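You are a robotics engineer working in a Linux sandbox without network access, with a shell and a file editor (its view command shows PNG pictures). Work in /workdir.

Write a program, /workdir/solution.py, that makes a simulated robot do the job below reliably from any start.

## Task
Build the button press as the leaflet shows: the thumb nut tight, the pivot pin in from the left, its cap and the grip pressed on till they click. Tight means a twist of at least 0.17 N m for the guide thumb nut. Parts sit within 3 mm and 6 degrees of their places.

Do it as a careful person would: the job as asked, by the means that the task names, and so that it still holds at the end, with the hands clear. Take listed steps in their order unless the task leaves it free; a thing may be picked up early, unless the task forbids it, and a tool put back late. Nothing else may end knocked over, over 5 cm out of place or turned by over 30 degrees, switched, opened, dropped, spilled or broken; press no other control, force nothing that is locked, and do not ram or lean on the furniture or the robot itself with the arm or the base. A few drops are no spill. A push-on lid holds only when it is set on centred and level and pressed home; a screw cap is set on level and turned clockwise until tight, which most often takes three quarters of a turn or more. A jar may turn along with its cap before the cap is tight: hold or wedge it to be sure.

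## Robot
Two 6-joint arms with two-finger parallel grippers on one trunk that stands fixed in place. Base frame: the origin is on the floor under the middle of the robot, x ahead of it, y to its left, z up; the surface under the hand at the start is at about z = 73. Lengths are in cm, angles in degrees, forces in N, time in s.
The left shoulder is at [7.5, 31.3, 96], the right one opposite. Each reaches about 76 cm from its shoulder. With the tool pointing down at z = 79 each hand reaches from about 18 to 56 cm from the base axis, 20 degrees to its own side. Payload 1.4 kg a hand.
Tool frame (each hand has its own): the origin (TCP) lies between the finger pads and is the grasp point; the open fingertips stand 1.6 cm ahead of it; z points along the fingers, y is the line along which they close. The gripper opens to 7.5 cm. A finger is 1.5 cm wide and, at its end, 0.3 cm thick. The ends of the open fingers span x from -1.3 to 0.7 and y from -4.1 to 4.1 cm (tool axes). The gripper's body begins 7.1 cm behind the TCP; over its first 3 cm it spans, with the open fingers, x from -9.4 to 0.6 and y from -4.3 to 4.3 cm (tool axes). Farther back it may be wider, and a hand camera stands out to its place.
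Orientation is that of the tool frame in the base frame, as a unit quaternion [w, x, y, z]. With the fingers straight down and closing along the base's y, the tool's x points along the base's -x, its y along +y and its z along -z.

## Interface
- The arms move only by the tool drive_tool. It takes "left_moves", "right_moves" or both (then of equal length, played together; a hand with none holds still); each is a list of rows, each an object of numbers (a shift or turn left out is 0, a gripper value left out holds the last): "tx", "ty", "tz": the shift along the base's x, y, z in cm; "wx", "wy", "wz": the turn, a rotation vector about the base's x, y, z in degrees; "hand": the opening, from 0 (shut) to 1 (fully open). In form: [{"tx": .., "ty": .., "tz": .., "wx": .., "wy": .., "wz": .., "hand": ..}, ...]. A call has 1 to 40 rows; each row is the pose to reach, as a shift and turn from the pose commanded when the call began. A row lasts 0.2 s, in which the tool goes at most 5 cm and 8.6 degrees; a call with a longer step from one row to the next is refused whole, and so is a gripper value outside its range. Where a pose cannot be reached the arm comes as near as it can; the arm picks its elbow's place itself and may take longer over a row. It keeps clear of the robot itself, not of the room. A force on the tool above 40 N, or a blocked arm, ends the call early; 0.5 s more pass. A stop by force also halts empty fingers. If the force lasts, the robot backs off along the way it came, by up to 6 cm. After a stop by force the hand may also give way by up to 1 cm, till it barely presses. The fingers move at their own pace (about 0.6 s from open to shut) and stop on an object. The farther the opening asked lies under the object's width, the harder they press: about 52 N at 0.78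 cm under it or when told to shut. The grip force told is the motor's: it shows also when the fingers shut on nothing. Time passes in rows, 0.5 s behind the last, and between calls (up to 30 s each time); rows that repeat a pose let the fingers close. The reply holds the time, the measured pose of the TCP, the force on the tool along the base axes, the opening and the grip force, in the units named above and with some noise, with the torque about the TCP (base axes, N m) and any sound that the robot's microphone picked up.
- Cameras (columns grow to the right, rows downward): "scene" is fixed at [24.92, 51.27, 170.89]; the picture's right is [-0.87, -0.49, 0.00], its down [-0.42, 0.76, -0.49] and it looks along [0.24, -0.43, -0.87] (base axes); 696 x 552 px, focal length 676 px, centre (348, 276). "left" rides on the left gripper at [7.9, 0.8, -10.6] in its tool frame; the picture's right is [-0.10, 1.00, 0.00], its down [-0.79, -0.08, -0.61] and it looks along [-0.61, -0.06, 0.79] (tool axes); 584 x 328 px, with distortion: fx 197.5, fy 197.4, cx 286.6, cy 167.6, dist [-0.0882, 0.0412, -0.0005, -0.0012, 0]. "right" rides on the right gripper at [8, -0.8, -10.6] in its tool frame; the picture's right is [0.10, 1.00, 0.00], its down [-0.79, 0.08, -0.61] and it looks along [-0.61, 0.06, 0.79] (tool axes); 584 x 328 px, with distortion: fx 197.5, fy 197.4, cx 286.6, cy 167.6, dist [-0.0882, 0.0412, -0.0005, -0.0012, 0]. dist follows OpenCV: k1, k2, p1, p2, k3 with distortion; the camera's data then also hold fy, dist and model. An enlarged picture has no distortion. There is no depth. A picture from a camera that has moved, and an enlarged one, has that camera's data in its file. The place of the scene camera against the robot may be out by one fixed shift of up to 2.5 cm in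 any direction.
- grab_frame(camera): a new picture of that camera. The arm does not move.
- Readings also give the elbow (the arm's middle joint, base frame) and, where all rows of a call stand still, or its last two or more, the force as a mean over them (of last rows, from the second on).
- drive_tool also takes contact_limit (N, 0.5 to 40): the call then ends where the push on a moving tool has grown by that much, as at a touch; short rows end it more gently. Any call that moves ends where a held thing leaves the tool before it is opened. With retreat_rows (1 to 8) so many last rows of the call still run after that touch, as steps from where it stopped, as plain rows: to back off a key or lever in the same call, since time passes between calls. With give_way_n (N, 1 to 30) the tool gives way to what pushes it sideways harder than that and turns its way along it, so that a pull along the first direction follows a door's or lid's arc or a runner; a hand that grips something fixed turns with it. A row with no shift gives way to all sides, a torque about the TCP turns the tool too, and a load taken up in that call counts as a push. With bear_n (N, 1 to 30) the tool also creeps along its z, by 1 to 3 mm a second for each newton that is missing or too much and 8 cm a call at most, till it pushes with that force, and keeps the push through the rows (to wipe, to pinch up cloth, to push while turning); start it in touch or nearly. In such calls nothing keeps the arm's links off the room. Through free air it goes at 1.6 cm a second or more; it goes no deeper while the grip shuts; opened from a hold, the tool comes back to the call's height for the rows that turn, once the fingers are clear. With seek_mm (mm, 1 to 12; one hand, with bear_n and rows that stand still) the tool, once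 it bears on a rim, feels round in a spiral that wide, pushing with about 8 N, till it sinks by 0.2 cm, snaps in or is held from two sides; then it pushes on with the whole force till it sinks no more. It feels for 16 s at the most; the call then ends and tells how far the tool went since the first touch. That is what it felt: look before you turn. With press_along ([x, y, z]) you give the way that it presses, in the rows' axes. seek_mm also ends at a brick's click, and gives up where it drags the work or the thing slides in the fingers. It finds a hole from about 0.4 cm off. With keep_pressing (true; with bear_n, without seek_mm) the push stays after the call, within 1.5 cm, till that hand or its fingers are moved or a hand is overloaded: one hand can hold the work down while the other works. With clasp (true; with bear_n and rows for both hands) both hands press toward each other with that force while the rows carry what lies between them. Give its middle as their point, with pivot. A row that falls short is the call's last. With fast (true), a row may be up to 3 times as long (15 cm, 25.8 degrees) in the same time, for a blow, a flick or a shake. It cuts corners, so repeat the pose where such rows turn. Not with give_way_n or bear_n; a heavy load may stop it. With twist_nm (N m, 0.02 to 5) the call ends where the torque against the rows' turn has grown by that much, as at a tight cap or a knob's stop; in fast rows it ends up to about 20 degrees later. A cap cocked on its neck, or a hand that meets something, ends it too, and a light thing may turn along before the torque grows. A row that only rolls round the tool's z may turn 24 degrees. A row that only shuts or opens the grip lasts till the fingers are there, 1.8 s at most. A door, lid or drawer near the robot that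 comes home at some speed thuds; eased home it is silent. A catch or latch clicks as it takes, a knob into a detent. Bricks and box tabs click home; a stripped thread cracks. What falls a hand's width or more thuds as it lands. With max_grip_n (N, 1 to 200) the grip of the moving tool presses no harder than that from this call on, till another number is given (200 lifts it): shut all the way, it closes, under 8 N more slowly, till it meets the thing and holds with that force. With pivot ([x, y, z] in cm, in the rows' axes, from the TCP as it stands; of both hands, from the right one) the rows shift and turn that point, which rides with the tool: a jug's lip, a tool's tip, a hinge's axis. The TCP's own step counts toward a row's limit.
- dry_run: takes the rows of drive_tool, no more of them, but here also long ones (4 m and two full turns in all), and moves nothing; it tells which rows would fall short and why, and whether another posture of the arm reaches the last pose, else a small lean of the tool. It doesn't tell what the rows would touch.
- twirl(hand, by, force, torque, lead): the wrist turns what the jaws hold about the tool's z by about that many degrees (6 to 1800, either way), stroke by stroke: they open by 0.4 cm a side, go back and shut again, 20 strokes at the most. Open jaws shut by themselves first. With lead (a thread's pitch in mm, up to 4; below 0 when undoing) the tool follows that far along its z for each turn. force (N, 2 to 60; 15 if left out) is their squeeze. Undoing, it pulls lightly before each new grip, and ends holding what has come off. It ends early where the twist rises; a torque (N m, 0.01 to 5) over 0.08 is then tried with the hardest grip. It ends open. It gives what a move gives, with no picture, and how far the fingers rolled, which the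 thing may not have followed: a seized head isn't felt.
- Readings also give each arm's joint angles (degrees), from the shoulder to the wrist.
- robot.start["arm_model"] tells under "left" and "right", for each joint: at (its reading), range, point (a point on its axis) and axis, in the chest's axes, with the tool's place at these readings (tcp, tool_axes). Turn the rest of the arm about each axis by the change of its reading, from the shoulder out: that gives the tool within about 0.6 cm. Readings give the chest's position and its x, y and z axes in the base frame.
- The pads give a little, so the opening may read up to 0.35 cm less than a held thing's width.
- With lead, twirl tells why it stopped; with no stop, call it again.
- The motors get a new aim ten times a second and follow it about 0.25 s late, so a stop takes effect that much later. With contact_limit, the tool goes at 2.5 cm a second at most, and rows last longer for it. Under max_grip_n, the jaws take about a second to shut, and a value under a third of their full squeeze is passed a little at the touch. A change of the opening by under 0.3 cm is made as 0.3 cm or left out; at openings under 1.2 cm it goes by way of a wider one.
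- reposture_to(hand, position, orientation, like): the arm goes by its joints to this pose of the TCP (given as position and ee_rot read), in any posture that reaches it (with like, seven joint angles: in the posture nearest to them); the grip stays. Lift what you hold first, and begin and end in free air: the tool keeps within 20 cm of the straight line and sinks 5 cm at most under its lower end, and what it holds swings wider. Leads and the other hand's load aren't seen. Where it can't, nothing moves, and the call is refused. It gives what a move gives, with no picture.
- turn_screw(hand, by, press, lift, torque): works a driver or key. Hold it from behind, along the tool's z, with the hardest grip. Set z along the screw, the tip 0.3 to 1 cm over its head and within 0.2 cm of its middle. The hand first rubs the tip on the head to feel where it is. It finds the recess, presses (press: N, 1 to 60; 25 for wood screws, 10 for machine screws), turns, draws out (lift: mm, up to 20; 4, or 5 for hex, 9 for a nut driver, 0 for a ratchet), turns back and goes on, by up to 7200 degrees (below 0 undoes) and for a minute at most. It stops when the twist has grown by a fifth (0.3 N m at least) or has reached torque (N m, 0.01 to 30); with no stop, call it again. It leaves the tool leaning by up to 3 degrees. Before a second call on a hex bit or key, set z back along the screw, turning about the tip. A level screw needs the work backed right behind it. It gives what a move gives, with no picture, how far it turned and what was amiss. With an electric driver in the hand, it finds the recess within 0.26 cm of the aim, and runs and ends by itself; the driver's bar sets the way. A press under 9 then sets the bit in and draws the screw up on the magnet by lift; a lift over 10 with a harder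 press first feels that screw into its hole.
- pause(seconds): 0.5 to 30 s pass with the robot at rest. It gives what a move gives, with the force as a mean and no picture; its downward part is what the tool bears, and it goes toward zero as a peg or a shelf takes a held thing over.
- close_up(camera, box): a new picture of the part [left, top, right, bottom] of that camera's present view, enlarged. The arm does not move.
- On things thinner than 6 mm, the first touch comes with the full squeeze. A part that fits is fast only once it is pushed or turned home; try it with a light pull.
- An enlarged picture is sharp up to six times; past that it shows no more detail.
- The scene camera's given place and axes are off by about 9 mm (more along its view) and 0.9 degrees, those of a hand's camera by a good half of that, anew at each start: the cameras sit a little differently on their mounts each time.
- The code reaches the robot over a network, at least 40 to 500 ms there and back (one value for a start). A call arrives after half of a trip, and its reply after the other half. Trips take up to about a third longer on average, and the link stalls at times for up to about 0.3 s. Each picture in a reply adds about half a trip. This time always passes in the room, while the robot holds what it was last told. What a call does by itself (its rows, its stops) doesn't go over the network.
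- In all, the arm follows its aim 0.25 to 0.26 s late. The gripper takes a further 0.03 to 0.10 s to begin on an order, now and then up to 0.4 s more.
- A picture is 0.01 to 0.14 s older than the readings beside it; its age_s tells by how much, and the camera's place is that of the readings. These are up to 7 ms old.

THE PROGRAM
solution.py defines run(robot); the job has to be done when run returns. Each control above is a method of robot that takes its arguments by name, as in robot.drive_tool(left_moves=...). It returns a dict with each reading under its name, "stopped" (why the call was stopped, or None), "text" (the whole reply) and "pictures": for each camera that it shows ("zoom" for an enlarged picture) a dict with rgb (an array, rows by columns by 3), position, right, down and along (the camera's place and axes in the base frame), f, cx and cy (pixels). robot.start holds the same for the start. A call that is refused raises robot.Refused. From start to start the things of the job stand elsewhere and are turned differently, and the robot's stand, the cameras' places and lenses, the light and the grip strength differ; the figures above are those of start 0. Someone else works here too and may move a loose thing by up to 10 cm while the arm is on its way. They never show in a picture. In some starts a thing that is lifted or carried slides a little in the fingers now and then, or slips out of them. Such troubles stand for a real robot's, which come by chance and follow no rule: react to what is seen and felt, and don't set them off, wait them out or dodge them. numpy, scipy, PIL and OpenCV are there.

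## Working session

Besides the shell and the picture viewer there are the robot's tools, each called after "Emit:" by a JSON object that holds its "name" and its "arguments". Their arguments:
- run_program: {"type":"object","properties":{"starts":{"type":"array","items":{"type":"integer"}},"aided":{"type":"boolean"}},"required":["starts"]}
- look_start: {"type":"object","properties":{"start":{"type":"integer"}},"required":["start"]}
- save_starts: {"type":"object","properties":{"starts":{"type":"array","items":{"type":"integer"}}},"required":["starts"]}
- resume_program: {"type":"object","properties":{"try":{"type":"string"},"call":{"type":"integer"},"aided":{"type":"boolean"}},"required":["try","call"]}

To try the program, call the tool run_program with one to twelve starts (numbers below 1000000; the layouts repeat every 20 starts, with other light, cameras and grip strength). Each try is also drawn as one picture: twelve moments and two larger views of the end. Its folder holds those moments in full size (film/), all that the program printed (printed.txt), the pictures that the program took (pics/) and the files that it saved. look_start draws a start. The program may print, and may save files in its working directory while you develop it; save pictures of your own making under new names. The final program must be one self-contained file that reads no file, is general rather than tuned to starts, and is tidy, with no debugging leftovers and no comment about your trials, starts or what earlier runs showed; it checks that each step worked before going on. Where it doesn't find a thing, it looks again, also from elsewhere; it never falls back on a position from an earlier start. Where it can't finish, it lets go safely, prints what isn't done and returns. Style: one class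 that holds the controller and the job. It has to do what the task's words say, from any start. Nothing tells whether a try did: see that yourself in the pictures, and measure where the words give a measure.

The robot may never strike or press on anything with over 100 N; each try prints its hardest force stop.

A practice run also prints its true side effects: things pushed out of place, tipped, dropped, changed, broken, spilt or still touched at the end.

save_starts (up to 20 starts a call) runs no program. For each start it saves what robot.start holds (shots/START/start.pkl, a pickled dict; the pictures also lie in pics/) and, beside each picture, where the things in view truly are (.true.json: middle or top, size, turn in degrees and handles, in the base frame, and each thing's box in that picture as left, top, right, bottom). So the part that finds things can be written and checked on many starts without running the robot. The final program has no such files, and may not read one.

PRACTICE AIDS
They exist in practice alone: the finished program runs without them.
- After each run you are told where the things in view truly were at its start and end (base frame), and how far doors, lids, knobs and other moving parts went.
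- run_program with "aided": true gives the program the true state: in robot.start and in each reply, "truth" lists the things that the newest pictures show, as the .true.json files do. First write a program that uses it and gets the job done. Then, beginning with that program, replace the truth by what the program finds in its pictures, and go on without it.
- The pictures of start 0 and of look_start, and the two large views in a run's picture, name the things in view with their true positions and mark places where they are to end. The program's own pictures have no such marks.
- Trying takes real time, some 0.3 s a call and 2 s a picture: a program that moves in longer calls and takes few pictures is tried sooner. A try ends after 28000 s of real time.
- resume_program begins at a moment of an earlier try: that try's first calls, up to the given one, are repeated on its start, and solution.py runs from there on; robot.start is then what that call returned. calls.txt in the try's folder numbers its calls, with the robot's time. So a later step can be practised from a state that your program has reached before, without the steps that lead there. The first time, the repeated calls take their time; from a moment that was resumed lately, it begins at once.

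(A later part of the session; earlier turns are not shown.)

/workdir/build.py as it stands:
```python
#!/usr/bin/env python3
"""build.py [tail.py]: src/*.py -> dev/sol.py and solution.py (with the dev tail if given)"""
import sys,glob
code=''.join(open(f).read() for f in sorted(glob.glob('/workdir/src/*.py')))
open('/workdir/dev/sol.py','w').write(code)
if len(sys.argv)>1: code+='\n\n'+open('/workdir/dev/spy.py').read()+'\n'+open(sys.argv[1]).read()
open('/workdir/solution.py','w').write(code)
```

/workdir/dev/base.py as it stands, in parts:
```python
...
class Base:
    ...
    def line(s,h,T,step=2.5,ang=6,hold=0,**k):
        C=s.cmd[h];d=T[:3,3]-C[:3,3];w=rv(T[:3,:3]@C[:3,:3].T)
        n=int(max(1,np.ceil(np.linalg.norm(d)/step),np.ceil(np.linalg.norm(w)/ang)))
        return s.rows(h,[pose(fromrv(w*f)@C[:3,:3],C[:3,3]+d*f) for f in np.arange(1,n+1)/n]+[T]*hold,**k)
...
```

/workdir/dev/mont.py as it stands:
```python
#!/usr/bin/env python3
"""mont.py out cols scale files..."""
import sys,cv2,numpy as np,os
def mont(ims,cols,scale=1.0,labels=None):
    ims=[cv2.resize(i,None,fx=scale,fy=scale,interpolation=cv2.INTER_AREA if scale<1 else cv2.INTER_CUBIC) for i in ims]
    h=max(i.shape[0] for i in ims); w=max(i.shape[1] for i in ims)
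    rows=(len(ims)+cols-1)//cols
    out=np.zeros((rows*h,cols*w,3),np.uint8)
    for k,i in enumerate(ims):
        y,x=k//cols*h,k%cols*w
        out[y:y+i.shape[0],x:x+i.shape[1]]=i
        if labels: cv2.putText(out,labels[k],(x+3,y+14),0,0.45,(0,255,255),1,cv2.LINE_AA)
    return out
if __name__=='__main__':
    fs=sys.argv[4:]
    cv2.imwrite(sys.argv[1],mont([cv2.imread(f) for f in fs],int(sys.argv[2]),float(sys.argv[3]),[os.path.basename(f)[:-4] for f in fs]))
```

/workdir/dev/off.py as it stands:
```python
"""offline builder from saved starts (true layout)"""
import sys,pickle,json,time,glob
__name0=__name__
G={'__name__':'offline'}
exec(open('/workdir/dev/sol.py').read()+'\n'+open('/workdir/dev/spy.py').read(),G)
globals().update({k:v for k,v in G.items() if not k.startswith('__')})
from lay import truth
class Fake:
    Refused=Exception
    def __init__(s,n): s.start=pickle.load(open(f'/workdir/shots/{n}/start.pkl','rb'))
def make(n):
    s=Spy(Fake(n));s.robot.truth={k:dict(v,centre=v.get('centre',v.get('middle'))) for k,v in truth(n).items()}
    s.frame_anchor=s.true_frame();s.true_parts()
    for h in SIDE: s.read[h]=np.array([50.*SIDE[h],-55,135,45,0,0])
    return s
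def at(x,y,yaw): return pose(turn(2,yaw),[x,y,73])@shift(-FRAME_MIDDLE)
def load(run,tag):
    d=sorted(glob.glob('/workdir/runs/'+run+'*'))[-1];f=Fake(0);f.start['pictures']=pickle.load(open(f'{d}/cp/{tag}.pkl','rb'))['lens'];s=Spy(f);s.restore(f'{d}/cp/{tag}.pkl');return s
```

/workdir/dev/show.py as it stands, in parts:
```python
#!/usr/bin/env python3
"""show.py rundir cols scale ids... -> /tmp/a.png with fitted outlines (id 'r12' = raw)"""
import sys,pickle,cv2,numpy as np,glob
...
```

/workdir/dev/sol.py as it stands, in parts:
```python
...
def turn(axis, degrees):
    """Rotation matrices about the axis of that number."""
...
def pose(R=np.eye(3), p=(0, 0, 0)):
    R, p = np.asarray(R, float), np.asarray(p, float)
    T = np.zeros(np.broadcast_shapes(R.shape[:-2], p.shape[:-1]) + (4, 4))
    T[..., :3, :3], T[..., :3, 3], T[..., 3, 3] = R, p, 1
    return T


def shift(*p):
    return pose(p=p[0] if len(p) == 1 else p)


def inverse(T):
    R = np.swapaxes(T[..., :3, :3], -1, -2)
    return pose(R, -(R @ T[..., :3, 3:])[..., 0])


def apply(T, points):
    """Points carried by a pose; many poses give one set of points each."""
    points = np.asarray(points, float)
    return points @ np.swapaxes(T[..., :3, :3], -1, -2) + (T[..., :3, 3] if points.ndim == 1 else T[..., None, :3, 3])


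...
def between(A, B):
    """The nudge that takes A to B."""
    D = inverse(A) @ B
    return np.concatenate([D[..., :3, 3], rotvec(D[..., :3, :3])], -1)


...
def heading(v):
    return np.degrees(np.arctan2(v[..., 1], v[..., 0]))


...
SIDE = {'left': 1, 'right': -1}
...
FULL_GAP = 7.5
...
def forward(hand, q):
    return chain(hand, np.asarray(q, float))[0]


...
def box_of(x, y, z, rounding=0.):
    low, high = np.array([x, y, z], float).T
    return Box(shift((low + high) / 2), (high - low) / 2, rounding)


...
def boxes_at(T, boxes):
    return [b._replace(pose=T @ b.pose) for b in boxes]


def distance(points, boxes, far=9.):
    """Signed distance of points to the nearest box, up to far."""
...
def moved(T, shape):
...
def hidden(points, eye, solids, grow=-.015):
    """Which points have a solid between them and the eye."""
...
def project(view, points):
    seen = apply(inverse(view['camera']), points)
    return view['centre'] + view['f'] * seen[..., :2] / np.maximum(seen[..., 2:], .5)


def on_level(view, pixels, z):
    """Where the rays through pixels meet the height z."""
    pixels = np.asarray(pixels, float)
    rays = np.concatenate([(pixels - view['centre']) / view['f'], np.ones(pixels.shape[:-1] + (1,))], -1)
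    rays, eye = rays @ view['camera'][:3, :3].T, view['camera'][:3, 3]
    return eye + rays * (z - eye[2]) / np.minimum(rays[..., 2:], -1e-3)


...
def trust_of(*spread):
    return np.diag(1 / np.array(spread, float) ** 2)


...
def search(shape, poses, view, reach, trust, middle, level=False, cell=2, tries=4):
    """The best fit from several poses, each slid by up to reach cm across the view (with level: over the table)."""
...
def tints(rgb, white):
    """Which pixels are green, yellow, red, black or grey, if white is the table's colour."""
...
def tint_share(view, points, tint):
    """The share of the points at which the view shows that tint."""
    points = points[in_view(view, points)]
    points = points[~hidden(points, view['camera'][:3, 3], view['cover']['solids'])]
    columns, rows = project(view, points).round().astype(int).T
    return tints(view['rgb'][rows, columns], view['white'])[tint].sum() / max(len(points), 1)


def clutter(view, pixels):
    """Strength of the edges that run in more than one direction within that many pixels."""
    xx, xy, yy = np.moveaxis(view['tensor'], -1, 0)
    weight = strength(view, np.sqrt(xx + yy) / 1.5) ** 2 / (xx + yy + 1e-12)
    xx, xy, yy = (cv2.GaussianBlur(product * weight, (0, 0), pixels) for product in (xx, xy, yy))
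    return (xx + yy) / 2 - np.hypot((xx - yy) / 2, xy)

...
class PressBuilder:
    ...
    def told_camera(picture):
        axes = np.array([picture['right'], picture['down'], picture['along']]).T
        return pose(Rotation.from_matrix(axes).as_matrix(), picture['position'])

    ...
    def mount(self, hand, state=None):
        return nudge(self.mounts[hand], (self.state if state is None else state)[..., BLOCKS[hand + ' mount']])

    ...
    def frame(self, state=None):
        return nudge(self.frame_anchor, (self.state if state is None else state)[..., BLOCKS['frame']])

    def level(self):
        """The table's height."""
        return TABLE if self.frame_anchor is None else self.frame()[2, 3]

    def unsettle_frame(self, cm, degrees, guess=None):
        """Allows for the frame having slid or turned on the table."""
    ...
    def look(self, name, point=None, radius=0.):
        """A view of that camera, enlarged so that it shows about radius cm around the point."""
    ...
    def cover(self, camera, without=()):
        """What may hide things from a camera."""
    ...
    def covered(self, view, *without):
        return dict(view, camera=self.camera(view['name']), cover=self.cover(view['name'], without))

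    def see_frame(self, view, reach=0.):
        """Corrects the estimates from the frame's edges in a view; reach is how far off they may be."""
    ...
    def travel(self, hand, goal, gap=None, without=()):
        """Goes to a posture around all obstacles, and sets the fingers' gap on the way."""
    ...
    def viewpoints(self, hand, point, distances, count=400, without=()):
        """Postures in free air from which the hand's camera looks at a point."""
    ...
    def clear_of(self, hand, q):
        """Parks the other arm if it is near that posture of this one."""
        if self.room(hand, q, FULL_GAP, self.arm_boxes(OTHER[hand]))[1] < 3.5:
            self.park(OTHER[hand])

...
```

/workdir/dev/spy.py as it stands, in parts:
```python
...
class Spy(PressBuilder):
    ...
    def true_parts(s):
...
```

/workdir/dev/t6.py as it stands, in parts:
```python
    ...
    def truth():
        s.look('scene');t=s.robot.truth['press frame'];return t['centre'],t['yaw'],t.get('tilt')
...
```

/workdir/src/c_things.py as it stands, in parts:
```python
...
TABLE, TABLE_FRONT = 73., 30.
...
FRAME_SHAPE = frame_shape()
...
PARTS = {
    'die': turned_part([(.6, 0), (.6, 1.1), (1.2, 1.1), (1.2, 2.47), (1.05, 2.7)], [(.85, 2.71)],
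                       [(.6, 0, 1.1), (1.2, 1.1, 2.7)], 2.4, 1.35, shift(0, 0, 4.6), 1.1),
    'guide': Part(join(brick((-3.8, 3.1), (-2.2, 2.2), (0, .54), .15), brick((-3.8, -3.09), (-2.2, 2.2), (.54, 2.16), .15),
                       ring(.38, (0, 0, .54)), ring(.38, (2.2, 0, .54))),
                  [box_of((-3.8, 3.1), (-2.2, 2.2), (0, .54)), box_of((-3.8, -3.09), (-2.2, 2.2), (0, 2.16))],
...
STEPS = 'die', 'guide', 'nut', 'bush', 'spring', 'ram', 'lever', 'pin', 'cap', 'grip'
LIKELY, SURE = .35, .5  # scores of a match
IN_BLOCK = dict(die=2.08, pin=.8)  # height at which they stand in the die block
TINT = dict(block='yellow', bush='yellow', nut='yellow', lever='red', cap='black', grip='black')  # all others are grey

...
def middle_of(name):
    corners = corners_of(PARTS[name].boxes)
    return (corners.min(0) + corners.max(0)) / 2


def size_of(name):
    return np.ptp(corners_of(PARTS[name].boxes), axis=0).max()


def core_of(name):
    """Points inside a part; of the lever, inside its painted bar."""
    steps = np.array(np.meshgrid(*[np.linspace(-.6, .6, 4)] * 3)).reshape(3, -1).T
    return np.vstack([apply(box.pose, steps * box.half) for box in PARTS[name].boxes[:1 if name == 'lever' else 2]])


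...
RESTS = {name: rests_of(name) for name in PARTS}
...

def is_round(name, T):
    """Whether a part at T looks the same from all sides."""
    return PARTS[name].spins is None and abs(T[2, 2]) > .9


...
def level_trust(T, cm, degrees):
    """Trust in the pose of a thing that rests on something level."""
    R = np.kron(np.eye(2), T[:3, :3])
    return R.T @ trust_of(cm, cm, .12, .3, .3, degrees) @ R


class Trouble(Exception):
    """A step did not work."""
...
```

Emit:
{"name": "run_program", "arguments": {"starts": [21,22,25,26,27,28,30,33,34,36,37,39], "aided": true}}

```text
start 21: the program ran to its end; ended at 43 s after 43 calls; force stops 0; side effects: none; picture: runs/037_start21/film.png
truly, at the start (base frame, cm): press frame middle [51.7, -5.7, 85.1], turned -13.0 degrees; lower die middle [53.2, 13.9, 76.4], turned -87.0 degrees; guide bush middle [45.1, 13.9, 74.8], turned -98.0 degrees; return spring middle [61.7, 10.2, 74.2], turned 133.0 degrees; press ram middle [41.1, 29.5, 78.0], turned -163.0 degrees; press lever middle [35.7, -30.1, 74.0], turned 11.0 degrees; pivot pin middle [53.0, 19.4, 77.0], turned -87.0 degrees; edge guide middle [73.7, -26.5, 74.1], turned -77.0 degrees; pivot cap middle [52.7, -29.3, 73.8], turned 89.0 degrees; lever grip middle [46.2, -32.4, 74.4], turned 27.0 degrees; guide thumb nut middle [61.5, -23.9, 73.9], turned -149.0 degrees; pink coat button middle [61.2, 53.2, 74.2], turned 146.0 degrees; blue coat button middle [61.3, 57.5, 74.2], turned -82.0 degrees
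truly, at the end (base frame, cm): press frame middle [51.7, -5.7, 85.1], turned -13.0 degrees; lower die middle [53.2, 13.9, 76.4], turned -87.0 degrees; guide bush middle [45.1, 13.9, 74.8], turned -98.0 degrees; return spring middle [61.7, 10.2, 74.2], turned 133.0 degrees; press ram middle [41.1, 29.5, 78.0], turned -163.0 degrees; press lever middle [35.7, -30.1, 74.0], turned 11.0 degrees; pivot pin middle [53.0, 19.4, 77.0], turned -87.0 degrees; edge guide middle [73.7, -26.5, 74.1], turned -77.0 degrees; pivot cap middle [52.7, -29.3, 73.8], turned 89.0 degrees; lever grip middle [46.2, -32.4, 74.4], turned 27.0 degrees; guide thumb nut middle [61.5, -23.9, 73.9], turned -149.0 degrees

start 22: the program ran to its end; ended at 50 s after 43 calls; force stops 0; side effects: none; picture: runs/037_start22/film.png
truly, at the start (base frame, cm): press frame middle [55.3, -4.8, 85.1], turned -90.0 degrees; lower die middle [60.2, 15.4, 76.4], turned -63.0 degrees; guide bush middle [36.0, 6.5, 74.8], turned -124.0 degrees; return spring middle [46.9, 12.0, 74.2], turned -127.0 degrees; press ram middle [37.9, 29.9, 78.0], turned -144.0 degrees; press lever middle [43.3, -29.5, 74.0], turned 17.0 degrees; pivot pin middle [57.7, 20.2, 77.0], turned -63.0 degrees; edge guide middle [33.1, -31.0, 74.1], turned 118.0 degrees; lever grip middle [56.0, -34.9, 74.4], turned 178.0 degrees; guide thumb nut middle [50.7, -23.4, 73.9], turned -113.0 degrees; die block middle [57.7, 20.2, 74.6], turned -63.0 degrees; torn waist middle [39.0, -76.0, 74.7], turned -90.0 degrees; new waist middle [50.0, -76.0, 74.7], turned -90.0 degrees
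truly, at the end (base frame, cm): press frame middle [55.3, -4.8, 85.1], turned -90.0 degrees; lower die middle [60.2, 15.4, 76.4], turned -63.0 degrees; guide bush middle [36.0, 6.5, 74.8], turned -124.0 degrees; return spring middle [46.9, 12.0, 74.2], turned -127.0 degrees; press ram middle [37.9, 29.9, 78.0], turned -144.0 degrees; press lever middle [43.3, -29.5, 74.0], turned 17.0 degrees; pivot pin middle [57.7, 20.2, 77.0], turned -63.0 degrees; edge guide middle [33.1, -31.0, 74.1], turned 118.0 degrees; lever grip middle [56.0, -34.9, 74.4], turned 178.0 degrees; guide thumb nut middle [50.7, -23.4, 73.9], turned -113.0 degrees

start 25: the program ran to its end; ended at 39 s after 43 calls; force stops 0; side effects: none; picture: runs/037_start25/film.png
truly, at the start (base frame, cm): press frame middle [63.6, -10.0, 85.1], turned -15.0 degrees; lower die middle [61.2, 9.7, 76.4], turned -84.0 degrees; guide bush middle [33.8, 4.1, 74.8], turned -1.0 degrees; return spring middle [36.3, 32.0, 74.2], turned 33.0 degrees; press ram middle [46.9, 33.1, 78.0], turned -10.0 degrees; press lever middle [42.7, -19.4, 74.0], turned -5.0 degrees; pivot pin middle [60.6, 15.1, 77.0], turned -84.0 degrees; edge guide middle [52.9, -29.7, 74.1], turned -59.0 degrees; pivot cap middle [35.1, -29.2, 73.8], turned 150.0 degrees; lever grip middle [38.6, -41.7, 74.4], turned -132.0 degrees; guide thumb nut middle [43.2, -34.5, 73.9], turned -172.0 degrees; pink coat button middle [61.2, 58.2, 74.2], turned 146.0 degrees
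truly, at the end (base frame, cm): press frame middle [63.6, -10.0, 85.1], turned -15.0 degrees; lower die middle [61.2, 9.7, 76.4], turned -84.0 degrees; guide bush middle [33.8, 4.1, 74.8], turned -1.0 degrees; return spring middle [36.3, 32.0, 74.2], turned 33.0 degrees; press ram middle [46.9, 33.1, 78.0], turned -10.0 degrees; press lever middle [42.7, -19.4, 74.0], turned -5.0 degrees; pivot pin middle [60.6, 15.1, 77.0], turned -84.0 degrees; edge guide middle [52.9, -29.7, 74.1], turned -59.0 degrees; pivot cap middle [35.1, -29.2, 73.8], turned 150.0 degrees; lever grip middle [38.6, -41.7, 74.4], turned -132.0 degrees; guide thumb nut middle [43.2, -34.5, 73.9], turned -172.0 degrees

start 26: the program ran to its end; ended at 55 s after 45 calls; force stops 0; side effects: none; picture: runs/037_start26/film.png
truly, at the start (base frame, cm): press frame middle [59.2, -26.2, 85.1], turned -12.0 degrees; lower die middle [55.7, 4.3, 76.4], turned -79.0 degrees; guide bush middle [41.4, 5.5, 74.8], turned 66.0 degrees; return spring middle [28.6, -5.5, 74.2], turned 37.0 degrees; press ram middle [46.2, 13.4, 78.0], turned 60.0 degrees; press lever middle [35.6, -31.1, 74.0], turned 3.0 degrees; pivot pin middle [54.7, 9.7, 77.0], turned -79.0 degrees; edge guide middle [66.3, -48.2, 74.1], turned -58.0 degrees; pivot cap middle [41.0, -17.9, 73.8], turned -30.0 degrees; lever grip middle [37.1, -48.1, 74.4], turned -71.0 degrees; guide thumb nut middle [52.3, -43.8, 73.9], turned 140.0 degrees; die block middle [54.7, 9.7, 74.6], turned -79.0 degrees
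truly, at the end (base frame, cm): press frame middle [59.2, -26.2, 85.1], turned -12.0 degrees; lower die middle [55.7, 4.3, 76.4], turned -79.0 degrees; guide bush middle [41.4, 5.5, 74.8], turned 66.0 degrees; return spring middle [28.6, -5.5, 74.2], turned 37.0 degrees; press ram middle [46.2, 13.4, 78.0], turned 60.0 degrees; press lever middle [35.6, -31.1, 74.0], turned 3.0 degrees; pivot pin middle [54.7, 9.7, 77.0], turned -79.0 degrees; edge guide middle [66.3, -48.2, 74.1], turned -58.0 degrees; pivot cap middle [41.0, -17.9, 73.8], turned -30.0 degrees; lever grip middle [37.1, -48.1, 74.4], turned -71.0 degrees; guide thumb nut middle [52.3, -43.8, 73.9], turned 140.0 degrees

start 27: the program ran to its end; ended at 51 s after 43 calls; force stops 0; side effects: none; picture: runs/037_start27/film.png
truly, at the start (base frame, cm): press frame middle [62.1, -14.6, 85.1], turned -94.0 degrees; lower die middle [44.4, 2.3, 76.4], turned -109.0 degrees; guide bush middle [41.7, 24.5, 74.8], turned 120.0 degrees; return spring middle [43.9, -10.9, 74.2], turned -163.0 degrees; press ram middle [55.9, 24.8, 78.0], turned 96.0 degrees; press lever middle [43.7, -34.9, 74.0], turned 4.0 degrees; pivot pin middle [46.3, 7.5, 77.0], turned -109.0 degrees; edge guide middle [67.7, -38.6, 74.1], turned -23.0 degrees; pivot cap middle [45.4, -21.1, 73.8], turned 81.0 degrees; lever grip middle [55.1, -44.2, 74.4], turned 36.0 degrees; guide thumb nut middle [54.9, -32.3, 73.9], turned -132.0 degrees; die block middle [46.3, 7.5, 74.6], turned -109.0 degrees
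truly, at the end (base frame, cm): press frame middle [62.1, -14.6, 85.1], turned -94.0 degrees; lower die middle [44.4, 2.3, 76.4], turned -109.0 degrees; guide bush middle [41.7, 24.5, 74.8], turned 120.0 degrees; return spring middle [43.9, -10.9, 74.2], turned -163.0 degrees; press ram middle [55.9, 24.8, 78.0], turned 96.0 degrees; press lever middle [43.7, -34.9, 74.0], turned 4.0 degrees; pivot pin middle [46.3, 7.5, 77.0], turned -109.0 degrees; edge guide middle [67.7, -38.6, 74.1], turned -23.0 degrees; pivot cap middle [45.4, -21.1, 73.8], turned 81.0 degrees; lever grip middle [55.1, -44.2, 74.4], turned 36.0 degrees; guide thumb nut middle [54.9, -32.3, 73.9], turned -132.0 degrees

start 28: the program ran to its end; ended at 40 s after 43 calls; force stops 0; side effects: none; picture: runs/037_start28/film.png
truly, at the start (base frame, cm): press frame middle [53.9, 0.5, 85.1], turned -90.0 degrees; lower die middle [53.8, 25.8, 76.4], turned -57.0 degrees; guide bush middle [68.0, 18.2, 74.8], turned 65.0 degrees; return spring middle [33.0, 36.1, 74.2], turned -37.0 degrees; press ram middle [43.0, 35.0, 78.0], turned 120.0 degrees; press lever middle [34.7, -15.4, 74.0], turned 28.0 degrees; pivot pin middle [50.9, 30.4, 77.0], turned -57.0 degrees; edge guide middle [55.4, -22.5, 74.1], turned -77.0 degrees; pivot cap middle [61.3, -16.2, 73.8], turned 31.0 degrees; lever grip middle [42.0, -30.2, 74.4], turned 123.0 degrees; guide thumb nut middle [45.2, -18.1, 73.9], turned -73.0 degrees; torn waist middle [39.0, -71.0, 74.7], turned -90.0 degrees; new waist middle [50.0, -71.0, 74.7], turned -90.0 degrees; die block middle [50.9, 30.4, 74.6], turned -57.0 degrees
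truly, at the end (base frame, cm): press frame middle [53.9, 0.5, 85.1], turned -90.0 degrees; lower die middle [53.8, 25.8, 76.4], turned -57.0 degrees; guide bush middle [68.0, 18.2, 74.8], turned 65.0 degrees; return spring middle [33.0, 36.1, 74.2], turned -37.0 degrees; press ram middle [43.0, 35.0, 78.0], turned 120.0 degrees; press lever middle [34.7, -15.4, 74.0], turned 28.0 degrees; pivot pin middle [50.9, 30.4, 77.0], turned -57.0 degrees; edge guide middle [55.4, -22.5, 74.1], turned -77.0 degrees; pivot cap middle [61.3, -16.2, 73.8], turned 31.0 degrees; lever grip middle [42.0, -30.2, 74.4], turned 123.0 degrees; guide thumb nut middle [45.2, -18.1, 73.9], turned -73.0 degrees; torn waist middle [39.0, -71.0, 74.7], turned -90.0 degrees

start 30: the program ran to its end; ended at 40 s after 44 calls; force stops 0; side effects: none; picture: runs/037_start30/film.png
truly, at the start (base frame, cm): press frame middle [60.0, -12.8, 85.1], turned -9.0 degrees; lower die middle [55.7, 10.9, 76.4], turned -82.0 degrees; guide bush middle [39.9, 30.4, 74.8], turned 153.0 degrees; return spring middle [42.3, 12.7, 74.2], turned 146.0 degrees; press ram middle [32.1, 29.3, 78.0], turned -123.0 degrees; press lever middle [34.5, -27.6, 74.0], turned 0.0 degrees; pivot pin middle [54.9, 16.4, 77.0], turned -82.0 degrees; edge guide middle [42.1, -13.2, 74.1], turned -92.0 degrees; pivot cap middle [31.7, -5.8, 73.8], turned -27.0 degrees; lever grip middle [45.9, -31.4, 74.4], turned -54.0 degrees; guide thumb nut middle [40.9, -22.7, 73.9], turned 36.0 degrees; die block middle [54.9, 16.4, 74.6], turned -82.0 degrees; torn waist middle [34.0, -76.0, 74.7], turned -90.0 degrees; new waist middle [45.0, -76.0, 74.7], turned -90.0 degrees
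truly, at the end (base frame, cm): press frame middle [60.0, -12.8, 85.1], turned -9.0 degrees; lower die middle [55.7, 10.9, 76.4], turned -82.0 degrees; guide bush middle [39.9, 30.4, 74.8], turned 153.0 degrees; return spring middle [42.3, 12.7, 74.2], turned 146.0 degrees; press ram middle [32.1, 29.3, 78.0], turned -123.0 degrees; press lever middle [34.5, -27.6, 74.0], turned 0.0 degrees; pivot pin middle [54.9, 16.4, 77.0], turned -82.0 degrees; edge guide middle [42.1, -13.2, 74.1], turned -92.0 degrees; pivot cap middle [31.7, -5.8, 73.8], turned -27.0 degrees; lever grip middle [45.9, -31.4, 74.4], turned -54.0 degrees; guide thumb nut middle [40.9, -22.7, 73.9], turned 36.0 degrees; torn waist middle [34.0, -76.0, 74.7], turned -90.0 degrees

start 33: the program ran to its end; ended at 34 s after 43 calls; force stops 0; side effects: none; picture: runs/037_start33/film.png
truly, at the start (base frame, cm): press frame middle [66.9, -31.0, 85.1], turned -81.0 degrees; lower die middle [51.6, 8.4, 76.4], turned -67.0 degrees; guide bush middle [36.2, 33.5, 74.8], turned -135.0 degrees; return spring middle [37.9, 28.0, 74.2], turned -30.0 degrees; press ram middle [44.1, 28.5, 78.0], turned 171.0 degrees; press lever middle [38.0, -26.7, 74.0], turned -1.0 degrees; pivot pin middle [49.5, 13.5, 77.0], turned -67.0 degrees; edge guide middle [38.3, -5.3, 74.1], turned -66.0 degrees; pivot cap middle [43.6, -33.0, 73.8], turned 122.0 degrees; lever grip middle [44.2, -42.3, 74.4], turned 168.0 degrees; guide thumb nut middle [29.7, -38.6, 73.9], turned 57.0 degrees; pink coat button middle [56.2, 53.2, 74.2], turned 146.0 degrees; blue coat button middle [56.3, 57.5, 74.2], turned -82.0 degrees; black coat button middle [60.5, 53.1, 74.2], turned 12.0 degrees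; die block middle [49.5, 13.5, 74.6], turned -67.0 degrees; teal coat button middle [60.3, 57.4, 74.2], turned -28.0 degrees
truly, at the end (base frame, cm): press frame middle [66.9, -31.0, 85.1], turned -81.0 degrees; lower die middle [51.6, 8.4, 76.4], turned -67.0 degrees; guide bush middle [36.2, 33.5, 74.8], turned -135.0 degrees; return spring middle [37.9, 28.0, 74.2], turned -30.0 degrees; press ram middle [44.1, 28.5, 78.0], turned 171.0 degrees; press lever middle [38.0, -26.7, 74.0], turned -1.0 degrees; pivot pin middle [49.5, 13.5, 77.0], turned -67.0 degrees; edge guide middle [38.3, -5.3, 74.1], turned -66.0 degrees; pivot cap middle [43.6, -33.0, 73.8], turned 122.0 degrees; lever grip middle [44.2, -42.3, 74.4], turned 168.0 degrees; guide thumb nut middle [29.7, -38.6, 73.9], turned 57.0 degrees

start 34: the program ran to its end; ended at 45 s after 44 calls; force stops 0; side effects: none; picture: runs/037_start34/film.png
truly, at the start (base frame, cm): press frame middle [39.9, -15.8, 85.1], turned 90.0 degrees; lower die middle [56.9, 1.6, 76.4], turned -69.0 degrees; guide bush middle [30.8, 3.9, 74.8], turned 50.0 degrees; return spring middle [58.7, -20.1, 74.2], turned -87.0 degrees; press ram middle [46.0, 15.4, 78.0], turned 76.0 degrees; press lever middle [32.2, -38.7, 74.0], turned -23.0 degrees; pivot pin middle [54.9, 6.8, 77.0], turned -69.0 degrees; edge guide middle [42.8, -52.5, 74.1], turned 37.0 degrees; pivot cap middle [44.7, -32.0, 73.8], turned 20.0 degrees; lever grip middle [58.6, -60.3, 74.4], turned 104.0 degrees; guide thumb nut middle [61.8, -33.5, 73.9], turned 48.0 degrees; die block middle [54.9, 6.8, 74.6], turned -69.0 degrees
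truly, at the end (base frame, cm): press frame middle [39.9, -15.8, 85.1], turned 90.0 degrees; lower die middle [56.9, 1.6, 76.4], turned -69.0 degrees; guide bush middle [30.8, 3.9, 74.8], turned 50.0 degrees; return spring middle [58.7, -20.1, 74.2], turned -87.0 degrees; press ram middle [46.0, 15.4, 78.0], turned 76.0 degrees; press lever middle [32.2, -38.7, 74.0], turned -23.0 degrees; pivot pin middle [54.9, 6.8, 77.0], turned -69.0 degrees; edge guide middle [42.8, -52.5, 74.1], turned 37.0 degrees; pivot cap middle [44.7, -32.0, 73.8], turned 20.0 degrees; lever grip middle [58.6, -60.3, 74.4], turned 104.0 degrees; guide thumb nut middle [61.8, -33.5, 73.9], turned 48.0 degrees

start 36: the program ran to its end; ended at 35 s after 44 calls; force stops 0; side effects: none; picture: runs/037_start36/film.png
truly, at the start (base frame, cm): press frame middle [55.1, -12.9, 85.1], turned -2.0 degrees; lower die middle [51.3, 4.0, 76.4], turned -94.0 degrees; guide bush middle [50.9, 24.2, 74.8], turned 82.0 degrees; return spring middle [36.5, 13.7, 74.2], turned -118.0 degrees; press ram middle [38.2, 28.6, 78.0], turned -142.0 degrees; press lever middle [34.6, -31.0, 74.0], turned -6.0 degrees; pivot pin middle [51.8, 9.5, 77.0], turned -94.0 degrees; edge guide middle [27.6, -13.2, 74.1], turned 139.0 degrees; pivot cap middle [37.8, -13.0, 73.8], turned 56.0 degrees; lever grip middle [30.7, -46.8, 74.4], turned 118.0 degrees; guide thumb nut middle [47.7, -42.8, 73.9], turned 169.0 degrees; die block middle [51.8, 9.5, 74.6], turned -94.0 degrees; torn waist middle [29.0, -81.0, 74.7], turned -90.0 degrees; new waist middle [40.0, -81.0, 74.7], turned -90.0 degrees; leaflet middle [71.0, 21.1, 86.3], turned -86.0 degrees
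truly, at the end (base frame, cm): press frame middle [55.1, -12.9, 85.1], turned -2.0 degrees; lower die middle [51.3, 4.0, 76.4], turned -94.0 degrees; guide bush middle [50.9, 24.2, 74.8], turned 82.0 degrees; return spring middle [36.5, 13.7, 74.2], turned -118.0 degrees; press ram middle [38.2, 28.6, 78.0], turned -142.0 degrees; press lever middle [34.6, -31.0, 74.0], turned -6.0 degrees; pivot pin middle [51.8, 9.5, 77.0], turned -94.0 degrees; edge guide middle [27.6, -13.2, 74.1], turned 139.0 degrees; pivot cap middle [37.8, -13.0, 73.8], turned 56.0 degrees; lever grip middle [30.7, -46.8, 74.4], turned 118.0 degrees; guide thumb nut middle [47.7, -42.8, 73.9], turned 169.0 degrees

start 37: the program ran to its end; ended at 42 s after 43 calls; force stops 0; side effects: none; picture: runs/037_start37/film.png
truly, at the start (base frame, cm): press frame middle [46.9, -14.5, 85.1], turned 179.0 degrees; lower die middle [50.1, 7.4, 76.4], turned -98.0 degrees; guide bush middle [29.4, -17.5, 74.8], turned -23.0 degrees; return spring middle [58.7, -0.2, 74.2], turned -152.0 degrees; press ram middle [43.1, 24.6, 78.0], turned 123.0 degrees; press lever middle [30.1, -39.1, 74.0], turned -28.0 degrees; pivot pin middle [50.9, 12.9, 77.0], turned -98.0 degrees; edge guide middle [42.3, -54.4, 74.1], turned -64.0 degrees; pivot cap middle [32.9, -23.1, 73.8], turned 143.0 degrees; lever grip middle [53.5, -41.7, 74.4], turned 109.0 degrees; guide thumb nut middle [45.8, -47.0, 73.9], turned -127.0 degrees; pink coat button middle [56.2, 48.2, 74.2], turned 146.0 degrees; blue coat button middle [56.3, 52.5, 74.2], turned -82.0 degrees; black coat button middle [60.5, 48.1, 74.2], turned 12.0 degrees; teal coat button middle [60.3, 52.4, 74.2], turned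 -28.0 degrees; shallow button tray middle [60.5, 52.5, 73.8], turned -90.0 degrees
truly, at the end (base frame, cm): press frame middle [46.9, -14.5, 85.1], turned 179.0 degrees; lower die middle [50.1, 7.4, 76.4], turned -98.0 degrees; guide bush middle [29.4, -17.5, 74.8], turned -23.0 degrees; return spring middle [58.7, -0.2, 74.2], turned -152.0 degrees; press ram middle [43.1, 24.6, 78.0], turned 123.0 degrees; press lever middle [30.1, -39.1, 74.0], turned -28.0 degrees; pivot pin middle [50.9, 12.9, 77.0], turned -98.0 degrees; edge guide middle [42.3, -54.4, 74.1], turned -64.0 degrees; pivot cap middle [32.9, -23.1, 73.8], turned 143.0 degrees; lever grip middle [53.5, -41.7, 74.4], turned 109.0 degrees; guide thumb nut middle [45.8, -47.0, 73.9], turned -127.0 degrees

start 39: the program ran to its end; ended at 33 s after 43 calls; force stops 0; side effects: none; picture: runs/037_start39/film.png
truly, at the start (base frame, cm): press frame middle [41.7, -12.4, 85.1], turned 168.0 degrees; lower die middle [61.4, 9.6, 76.4], turned -81.0 degrees; guide bush middle [39.7, 4.0, 74.8], turned -93.0 degrees; return spring middle [34.8, 3.8, 74.2], turned 170.0 degrees; press ram middle [40.5, 27.2, 78.0], turned -113.0 degrees; press lever middle [41.2, -38.8, 74.0], turned 21.0 degrees; pivot pin middle [60.5, 15.0, 77.0], turned -81.0 degrees; edge guide middle [69.0, -23.4, 74.1], turned -55.0 degrees; pivot cap middle [51.3, -32.2, 73.8], turned -121.0 degrees; lever grip middle [53.2, -45.6, 74.4], turned 103.0 degrees; guide thumb nut middle [59.7, -33.7, 73.9], turned 80.0 degrees; pink coat button middle [61.2, 48.2, 74.2], turned 146.0 degrees; blue coat button middle [61.3, 52.5, 74.2], turned -82.0 degrees
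truly, at the end (base frame, cm): press frame middle [41.7, -12.4, 85.1], turned 168.0 degrees; lower die middle [61.4, 9.6, 76.4], turned -81.0 degrees; guide bush middle [39.7, 4.0, 74.8], turned -93.0 degrees; return spring middle [34.8, 3.8, 74.2], turned 170.0 degrees; press ram middle [40.5, 27.2, 78.0], turned -113.0 degrees; press lever middle [41.2, -38.8, 74.0], turned 21.0 degrees; pivot pin middle [60.5, 15.0, 77.0], turned -81.0 degrees; edge guide middle [69.0, -23.4, 74.1], turned -55.0 degrees; pivot cap middle [51.3, -32.2, 73.8], turned -121.0 degrees; lever grip middle [53.2, -45.6, 74.4], turned 103.0 degrees; guide thumb nut middle [59.7, -33.7, 73.9], turned 80.0 degrees
```

```bash
cd /workdir; cat > src/e_find.py <<'E'

    # ------------------------------------------------------------ finding things

    def overviews(self):
        """Whole views of the table: the scene camera's first, then the hands' from one place after the other."""
        yield self.look('scene')
        for x, y in ((56, -36), (56, 16), (48, -12), (48, -2), (44, -48), (44, 28), (66, -18), (66, 4)):
            hand, point = 'left' if y > -5 else 'right', np.array([x, y, TABLE], float)
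            choices = self.viewpoints(hand, point, (40, 50), 1200, ['arm'])
            tools = forward(hand, choices)
            cost = (tools @ self.mount(hand))[:, 2, 2] + np.abs(choices[:, 5]) / 500 + 9 * (tools[:, 2, 3] < TABLE + 24)
            if len(cost) and cost.min() < 1:
                self.clear_of(hand, choices[cost.argmin()])
                self.travel(hand, choices[cost.argmin()], None if hand in self.held else FULL_GAP)
                yield self.look(hand)

    def spot_frame(self, view):
        """The frame's pose as a view shows it and a closer view of it, or None."""
        green = cv2.morphologyEx(np.uint8(tints(view['rgb'], view['white'])['green']), cv2.MORPH_OPEN, np.ones((5, 5)))
        _, _, stats, middles = cv2.connectedComponentsWithStats(green)
        centres = on_level(view, middles[1 + np.argsort(-stats[1:, 4])], self.level() + 9)
        view = self.covered(view, 'frame', *self.seated)
        for centre in centres[on_table(centres)][:2]:
            poses = pose(turn(2, np.arange(0, 360, 8)), centre - 9 * Z) @ shift(-1.5, -5.5, 0)
            match = search(FRAME_SHAPE, poses, view, 5, trust_of(1, 1, .1, .5, .5, 6), (0, 4, 8), True, tries=8)
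            near = self.covered(self.look(view['name'], apply(match.pose, (1, 4, 10)), 18), 'frame', *self.seated)
            match = search(FRAME_SHAPE, [match.pose], near, 1, trust_of(1, 1, .3, 1, 1, 4), (0, 4, 8), True, 3)
            if match.score > LIKELY and match.count > 200:
                return match.pose, near

    def find_frame(self):
        for view in self.overviews():
            T, near = self.spot_frame(view) or (None, None)
            if T is None:
                continue
            if self.frame_anchor is None:
                self.frame_anchor = pose(turn(2, heading(T[:3, 0])), [*T[:2, 3], TABLE])
            else:
                self.unsettle_frame(2, 5, T)
            if self.see_frame(near, 2.):
                return
        raise Trouble('the frame is nowhere to be seen')

    def note_fixtures(self, view):
        """Notes the large things beyond the work that a view shows, such as the leaflet's stand, as tall boxes."""
        xs, ys = np.arange(58., 96), np.arange(-84., 84)
        grid = np.stack([*np.meshgrid(xs, ys), np.full((len(ys), len(xs)), self.level())], -1)
        busy = cv2.remap(clutter(view, .5 * scale_of(view)), np.float32(project(view, grid)), None, cv2.INTER_LINEAR) > BUSY
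        busy &= ~hidden(grid.reshape(-1, 3), view['camera'][:3, 3], self.cover(view['name'])['solids'], 2.).reshape(busy.shape)
        busy = cv2.morphologyEx(np.uint8(busy), cv2.MORPH_CLOSE, np.ones((3, 3)))
        _, labels, stats, _ = cv2.connectedComponentsWithStats(cv2.morphologyEx(busy, cv2.MORPH_OPEN, np.ones((4, 4))))
        strips = ((stats[:, 4] > 70)[labels] & (labels > 0)).reshape(-1, 6, len(xs)).any(1)
        self.fixtures = [box_of((xs[strip.argmax()] - 1, 120), (y - 1.5, y + 6.5), (TABLE, TABLE + 27))
                         for y, strip in zip(ys[::6], strips) if strip.any()]

    def hints(self, view, dropped):
        """Points at which a view shows something small that is not known yet, the plainest first."""
        view, scale = self.covered(view, *['frame'] * dropped), scale_of(view)
        busy = clutter(view, .7 * scale)
        peaks = np.argwhere((busy == cv2.dilate(busy, np.ones((int(2.5 * scale) | 1,) * 2))) & (busy > BUSY))
        points = on_level(view, peaks[:, ::-1], self.level() + 1)
        crowd = (np.linalg.norm(points[:, None] - points, axis=2) < 8).sum(1)
        points = points[np.argsort(np.maximum(crowd, 4) - busy[tuple(peaks.T)])]
        points = points[on_table(points)]
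        return points[~hidden(points, view['camera'][:3, 3], view['cover']['solids'], .5)]

    def match_at(self, name, view, point, rests):
        """The worth and the pose of the best match of a part that rests in one of these ways where a view shows the point."""
        part, middle, fits = PARTS[name], middle_of(name), []
        for rest in rests:
            centre = on_level(view, project(view, point), apply(rest, middle)[2])
            yaws = [0] if is_round(name, rest) else np.arange(0, 180 if name == 'block' else 360, 12 - size_of(name) // 3)
            poses = shift(centre * [1, 1, 0]) @ pose(turn(2, yaws)) @ rest
            match = search(part.shape, poses, view, .5 * size_of(name) + 1, level_trust(rest, 1, .01 if len(yaws) == 1 else 8),
                           middle, True, 3, 3 if len(yaws) == 1 else 6)
            fits.append((self.worth(name, match, view), match.pose))
        return max(fits, key=lambda found: found[0])

    @staticmethod
    def worth(name, match, view):
        tint = tint_share(view, apply(match.pose, core_of(name)), TINT.get(name, 'grey'))
        return match.score * min(1, tint / .6, match.count / 50)

    def identify(self, view, names, dropped):
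        """Looks closely at what a view shows and takes note of the parts among it."""
        eye, found = view['camera'][:3, 3], []
        for point in self.hints(view, dropped)[:16 + 3 * len(names)]:
            sure = [(name, T) for worth, name, T in found if worth > SURE]
            if any(hidden(point[None], eye, moved(T, PARTS[name].shape)['solids'], .6)[0] for name, T in sure):
                continue
            near = self.covered(self.look(view['name'], point, 11))
            column, row = project(near, point).astype(int)
            reach = int(3.5 * near['f'] / np.linalg.norm(point - eye))
            shown = tints(near['rgb'][max(row - reach, 0):row + reach, max(column - reach, 0):column + reach], near['white'])
            for name in names:
                if shown[TINT.get(name, 'grey')].sum() > .02 * reach ** 2:
                    rests = [shift(0, 0, self.level()) @ rest for rest in RESTS[name][:None if dropped else 1]]
                    worth, T = self.match_at(name, near, point, rests)
                    found.append((worth, name, T))
        self.found = found
        for worth, name, T in sorted(found, key=lambda entry: -entry[0] * size_of(entry[1]) ** .15):
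            taken = [box for other in self.loose for box in boxes_at(self.loose[other], PARTS[other].boxes)]
            if worth > LIKELY and name not in self.loose and distance(apply(T, core_of(name)), taken).min() > .1:
                self.loose[name] = T
E
python - <<'E'
p='/workdir/src/c_things.py';t=open(p).read()
t=t.replace("LIKELY, SURE = .35, .5  # scores of a match\n","LIKELY, SURE = .35, .5  # scores of a match\nBUSY = .006  # clutter that bare table does not reach\n")
t=t.replace('''def is_round(''','''def on_table(points):
    """Which points lie where the work may be."""
    return (np.abs(points[:, :2] - [52, -9]) < [31, 58]).all(1)


def scale_of(view):
    """About how many pixels a cm of the table takes in a view."""
    return view['f'] * max(-view['camera'][2, 2], .5) / (view['camera'][2, 3] - TABLE)


def is_round(''')
open(p,'w').write(t)
E
cat > dev/emu.py <<'E'
"""offline survey emulation from runs/037*"""
from off import *
class Emu:
    Refused=Exception
    def __init__(s,n):
        s.d=pickle.load(open(f'/workdir/runs/037_start{n}/survey.pkl','rb'));s.start=dict(pickle.load(open(f'/workdir/shots/{n%20}/start.pkl','rb')),pictures=s.d['lens']);s.k=0
    def close_up(s,camera,box):
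        tiles=s.d['tiles'][s.k][2];p0=tiles[0][1];H,W=p0['rgb'].shape[:2]
        if list(box)==tiles[0][0]: return dict(text='',pictures=dict(zoom=p0))
        L=s.d['lens'][camera];z=W/(box[2]-box[0]);m=(np.array([box[0]+box[2],box[1]+box[3]])/2-[L['cx'],L['cy']])/L['f'];r=m.copy();k1,k2=L.get('dist',(0,0))[:2]
        for _ in range(9): q=r@r;r=m/(1+k1*q+k2*q*q)
        f=L['f']*z;cx,cy=W/2-f*r[0],H/2-f*r[1];u,v=np.meshgrid((np.arange(W)+.5-cx)/f,(np.arange(H)+.5-cy)/f);out=np.zeros((H,W,3),np.uint8)
        for _,p in tiles:
            x,y=np.float32(u*p['f']+p['cx']-.5),np.float32(v*p['f']+p['cy']-.5);ok=(x>-.6)&(y>-.6)&(x<W-.4)&(y<H-.4)
            if ok.any(): out[ok]=cv2.remap(p['rgb'],x,y,cv2.INTER_LINEAR,borderMode=cv2.BORDER_REPLICATE)[ok]
        return dict(text='',pictures=dict(zoom=dict(p0,rgb=out,f=f,cx=cx,cy=cy)))
STARTS=[21,22,25,26,27,28,30,33,34,36,37,39]
def emu(n):
    r=Emu(n);s=PressBuilder(r);s.mounts=s.mounts
    def goto(k):
        r.k=k;cam,read,tiles=r.d['tiles'][k];s.read=dict(read);s.gap={h:7.5 for h in SIDE}
        if cam in SIDE: s.mounts[cam]=inverse(forward(cam,read[cam]))@s.told_camera(tiles[0][1])
        return cam
    s.goto=goto;goto(0);t=make(n%20);t.robot.truth.update(r.d['truth']);t.true_parts();s.true=t;return s
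E
python build.py; cat > /tmp/g.py <<'E'
import sys;sys.path.insert(0,'/workdir/dev')
from emu import *
from mont import mont
ims=[]
for n in STARTS:
    s=emu(n);t0=time.process_time();v=s.look('scene');r=s.spot_frame(v)
    if r is None: print(n,'none');continue
    T,near=r;s.frame_anchor=pose(turn(2,heading(T[:3,0])),[*T[:2,3],TABLE]);ok=s.see_frame(near,2.)
    print(n,ok,between(s.true.frame(),s.frame()).round(1),round(time.process_time()-t0,1),end=' | ')
    v=s.covered(v);H=s.hints(v,False);im=np.ascontiguousarray(v['rgb'][...,::-1])
    for i,p in enumerate(H): cv2.putText(im,str(i),tuple(project(v,p).astype(int)),0,.45,(0,0,255),1);cv2.circle(im,tuple(project(v,p).astype(int)),2,(0,255,255),-1)
    s.note_fixtures(v)
    for b in s.fixtures: c=b.pose[:3,3]-b.half;cv2.line(im,*[tuple(project(v,c+d*Y).astype(int)) for d in (0,8)],(255,0,255),2)
    ims.append(im);print(len(H))
cv2.imwrite('/tmp/a.png',mont(ims,4,.7,[str(i) for i in STARTS]))
E
python /tmp/g.py
```

```text
21 True [-0.1  0.5  0.   0.   0.   1.3] 4.6 | 73
22 True [ 0.5 -0.1 -0.  -0.   0.  -0.2] 4.4 | 88
25 True [-0.1 -0.4  0.  -0.   0.  -0.4] 4.4 | 34
26 True [ 0.5  1.2  0.  -0.   0.  -0.1] 4.5 | 43
27 True [-1.9 -0.5  0.   0.  -0.   0.1] 4.5 | 58
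28 True [ 0.8  1.6  0.  -0.  -0.  -0.7] 4.5 | 48
30 True [-1.  -0.3  0.  -0.  -0.  -0.1] 4.3 | 85
33 True [-1.4 -0.1  0.  -0.  -0.  -0.5] 4.5 | 60
34 True [ 0.3  0.5  0.   0.   0.  -0.5] 4.6 | 63
36 True [ 0.1 -0.6  0.   0.   0.   0.3] 4.5 | 83
37 True [-1.3 -0.4  0.  -0.   0.   1.1] 4.7 | 84
39 True [ 0.6  0.8  0.   0.  -0.  -1.1] 4.7 | 76
```

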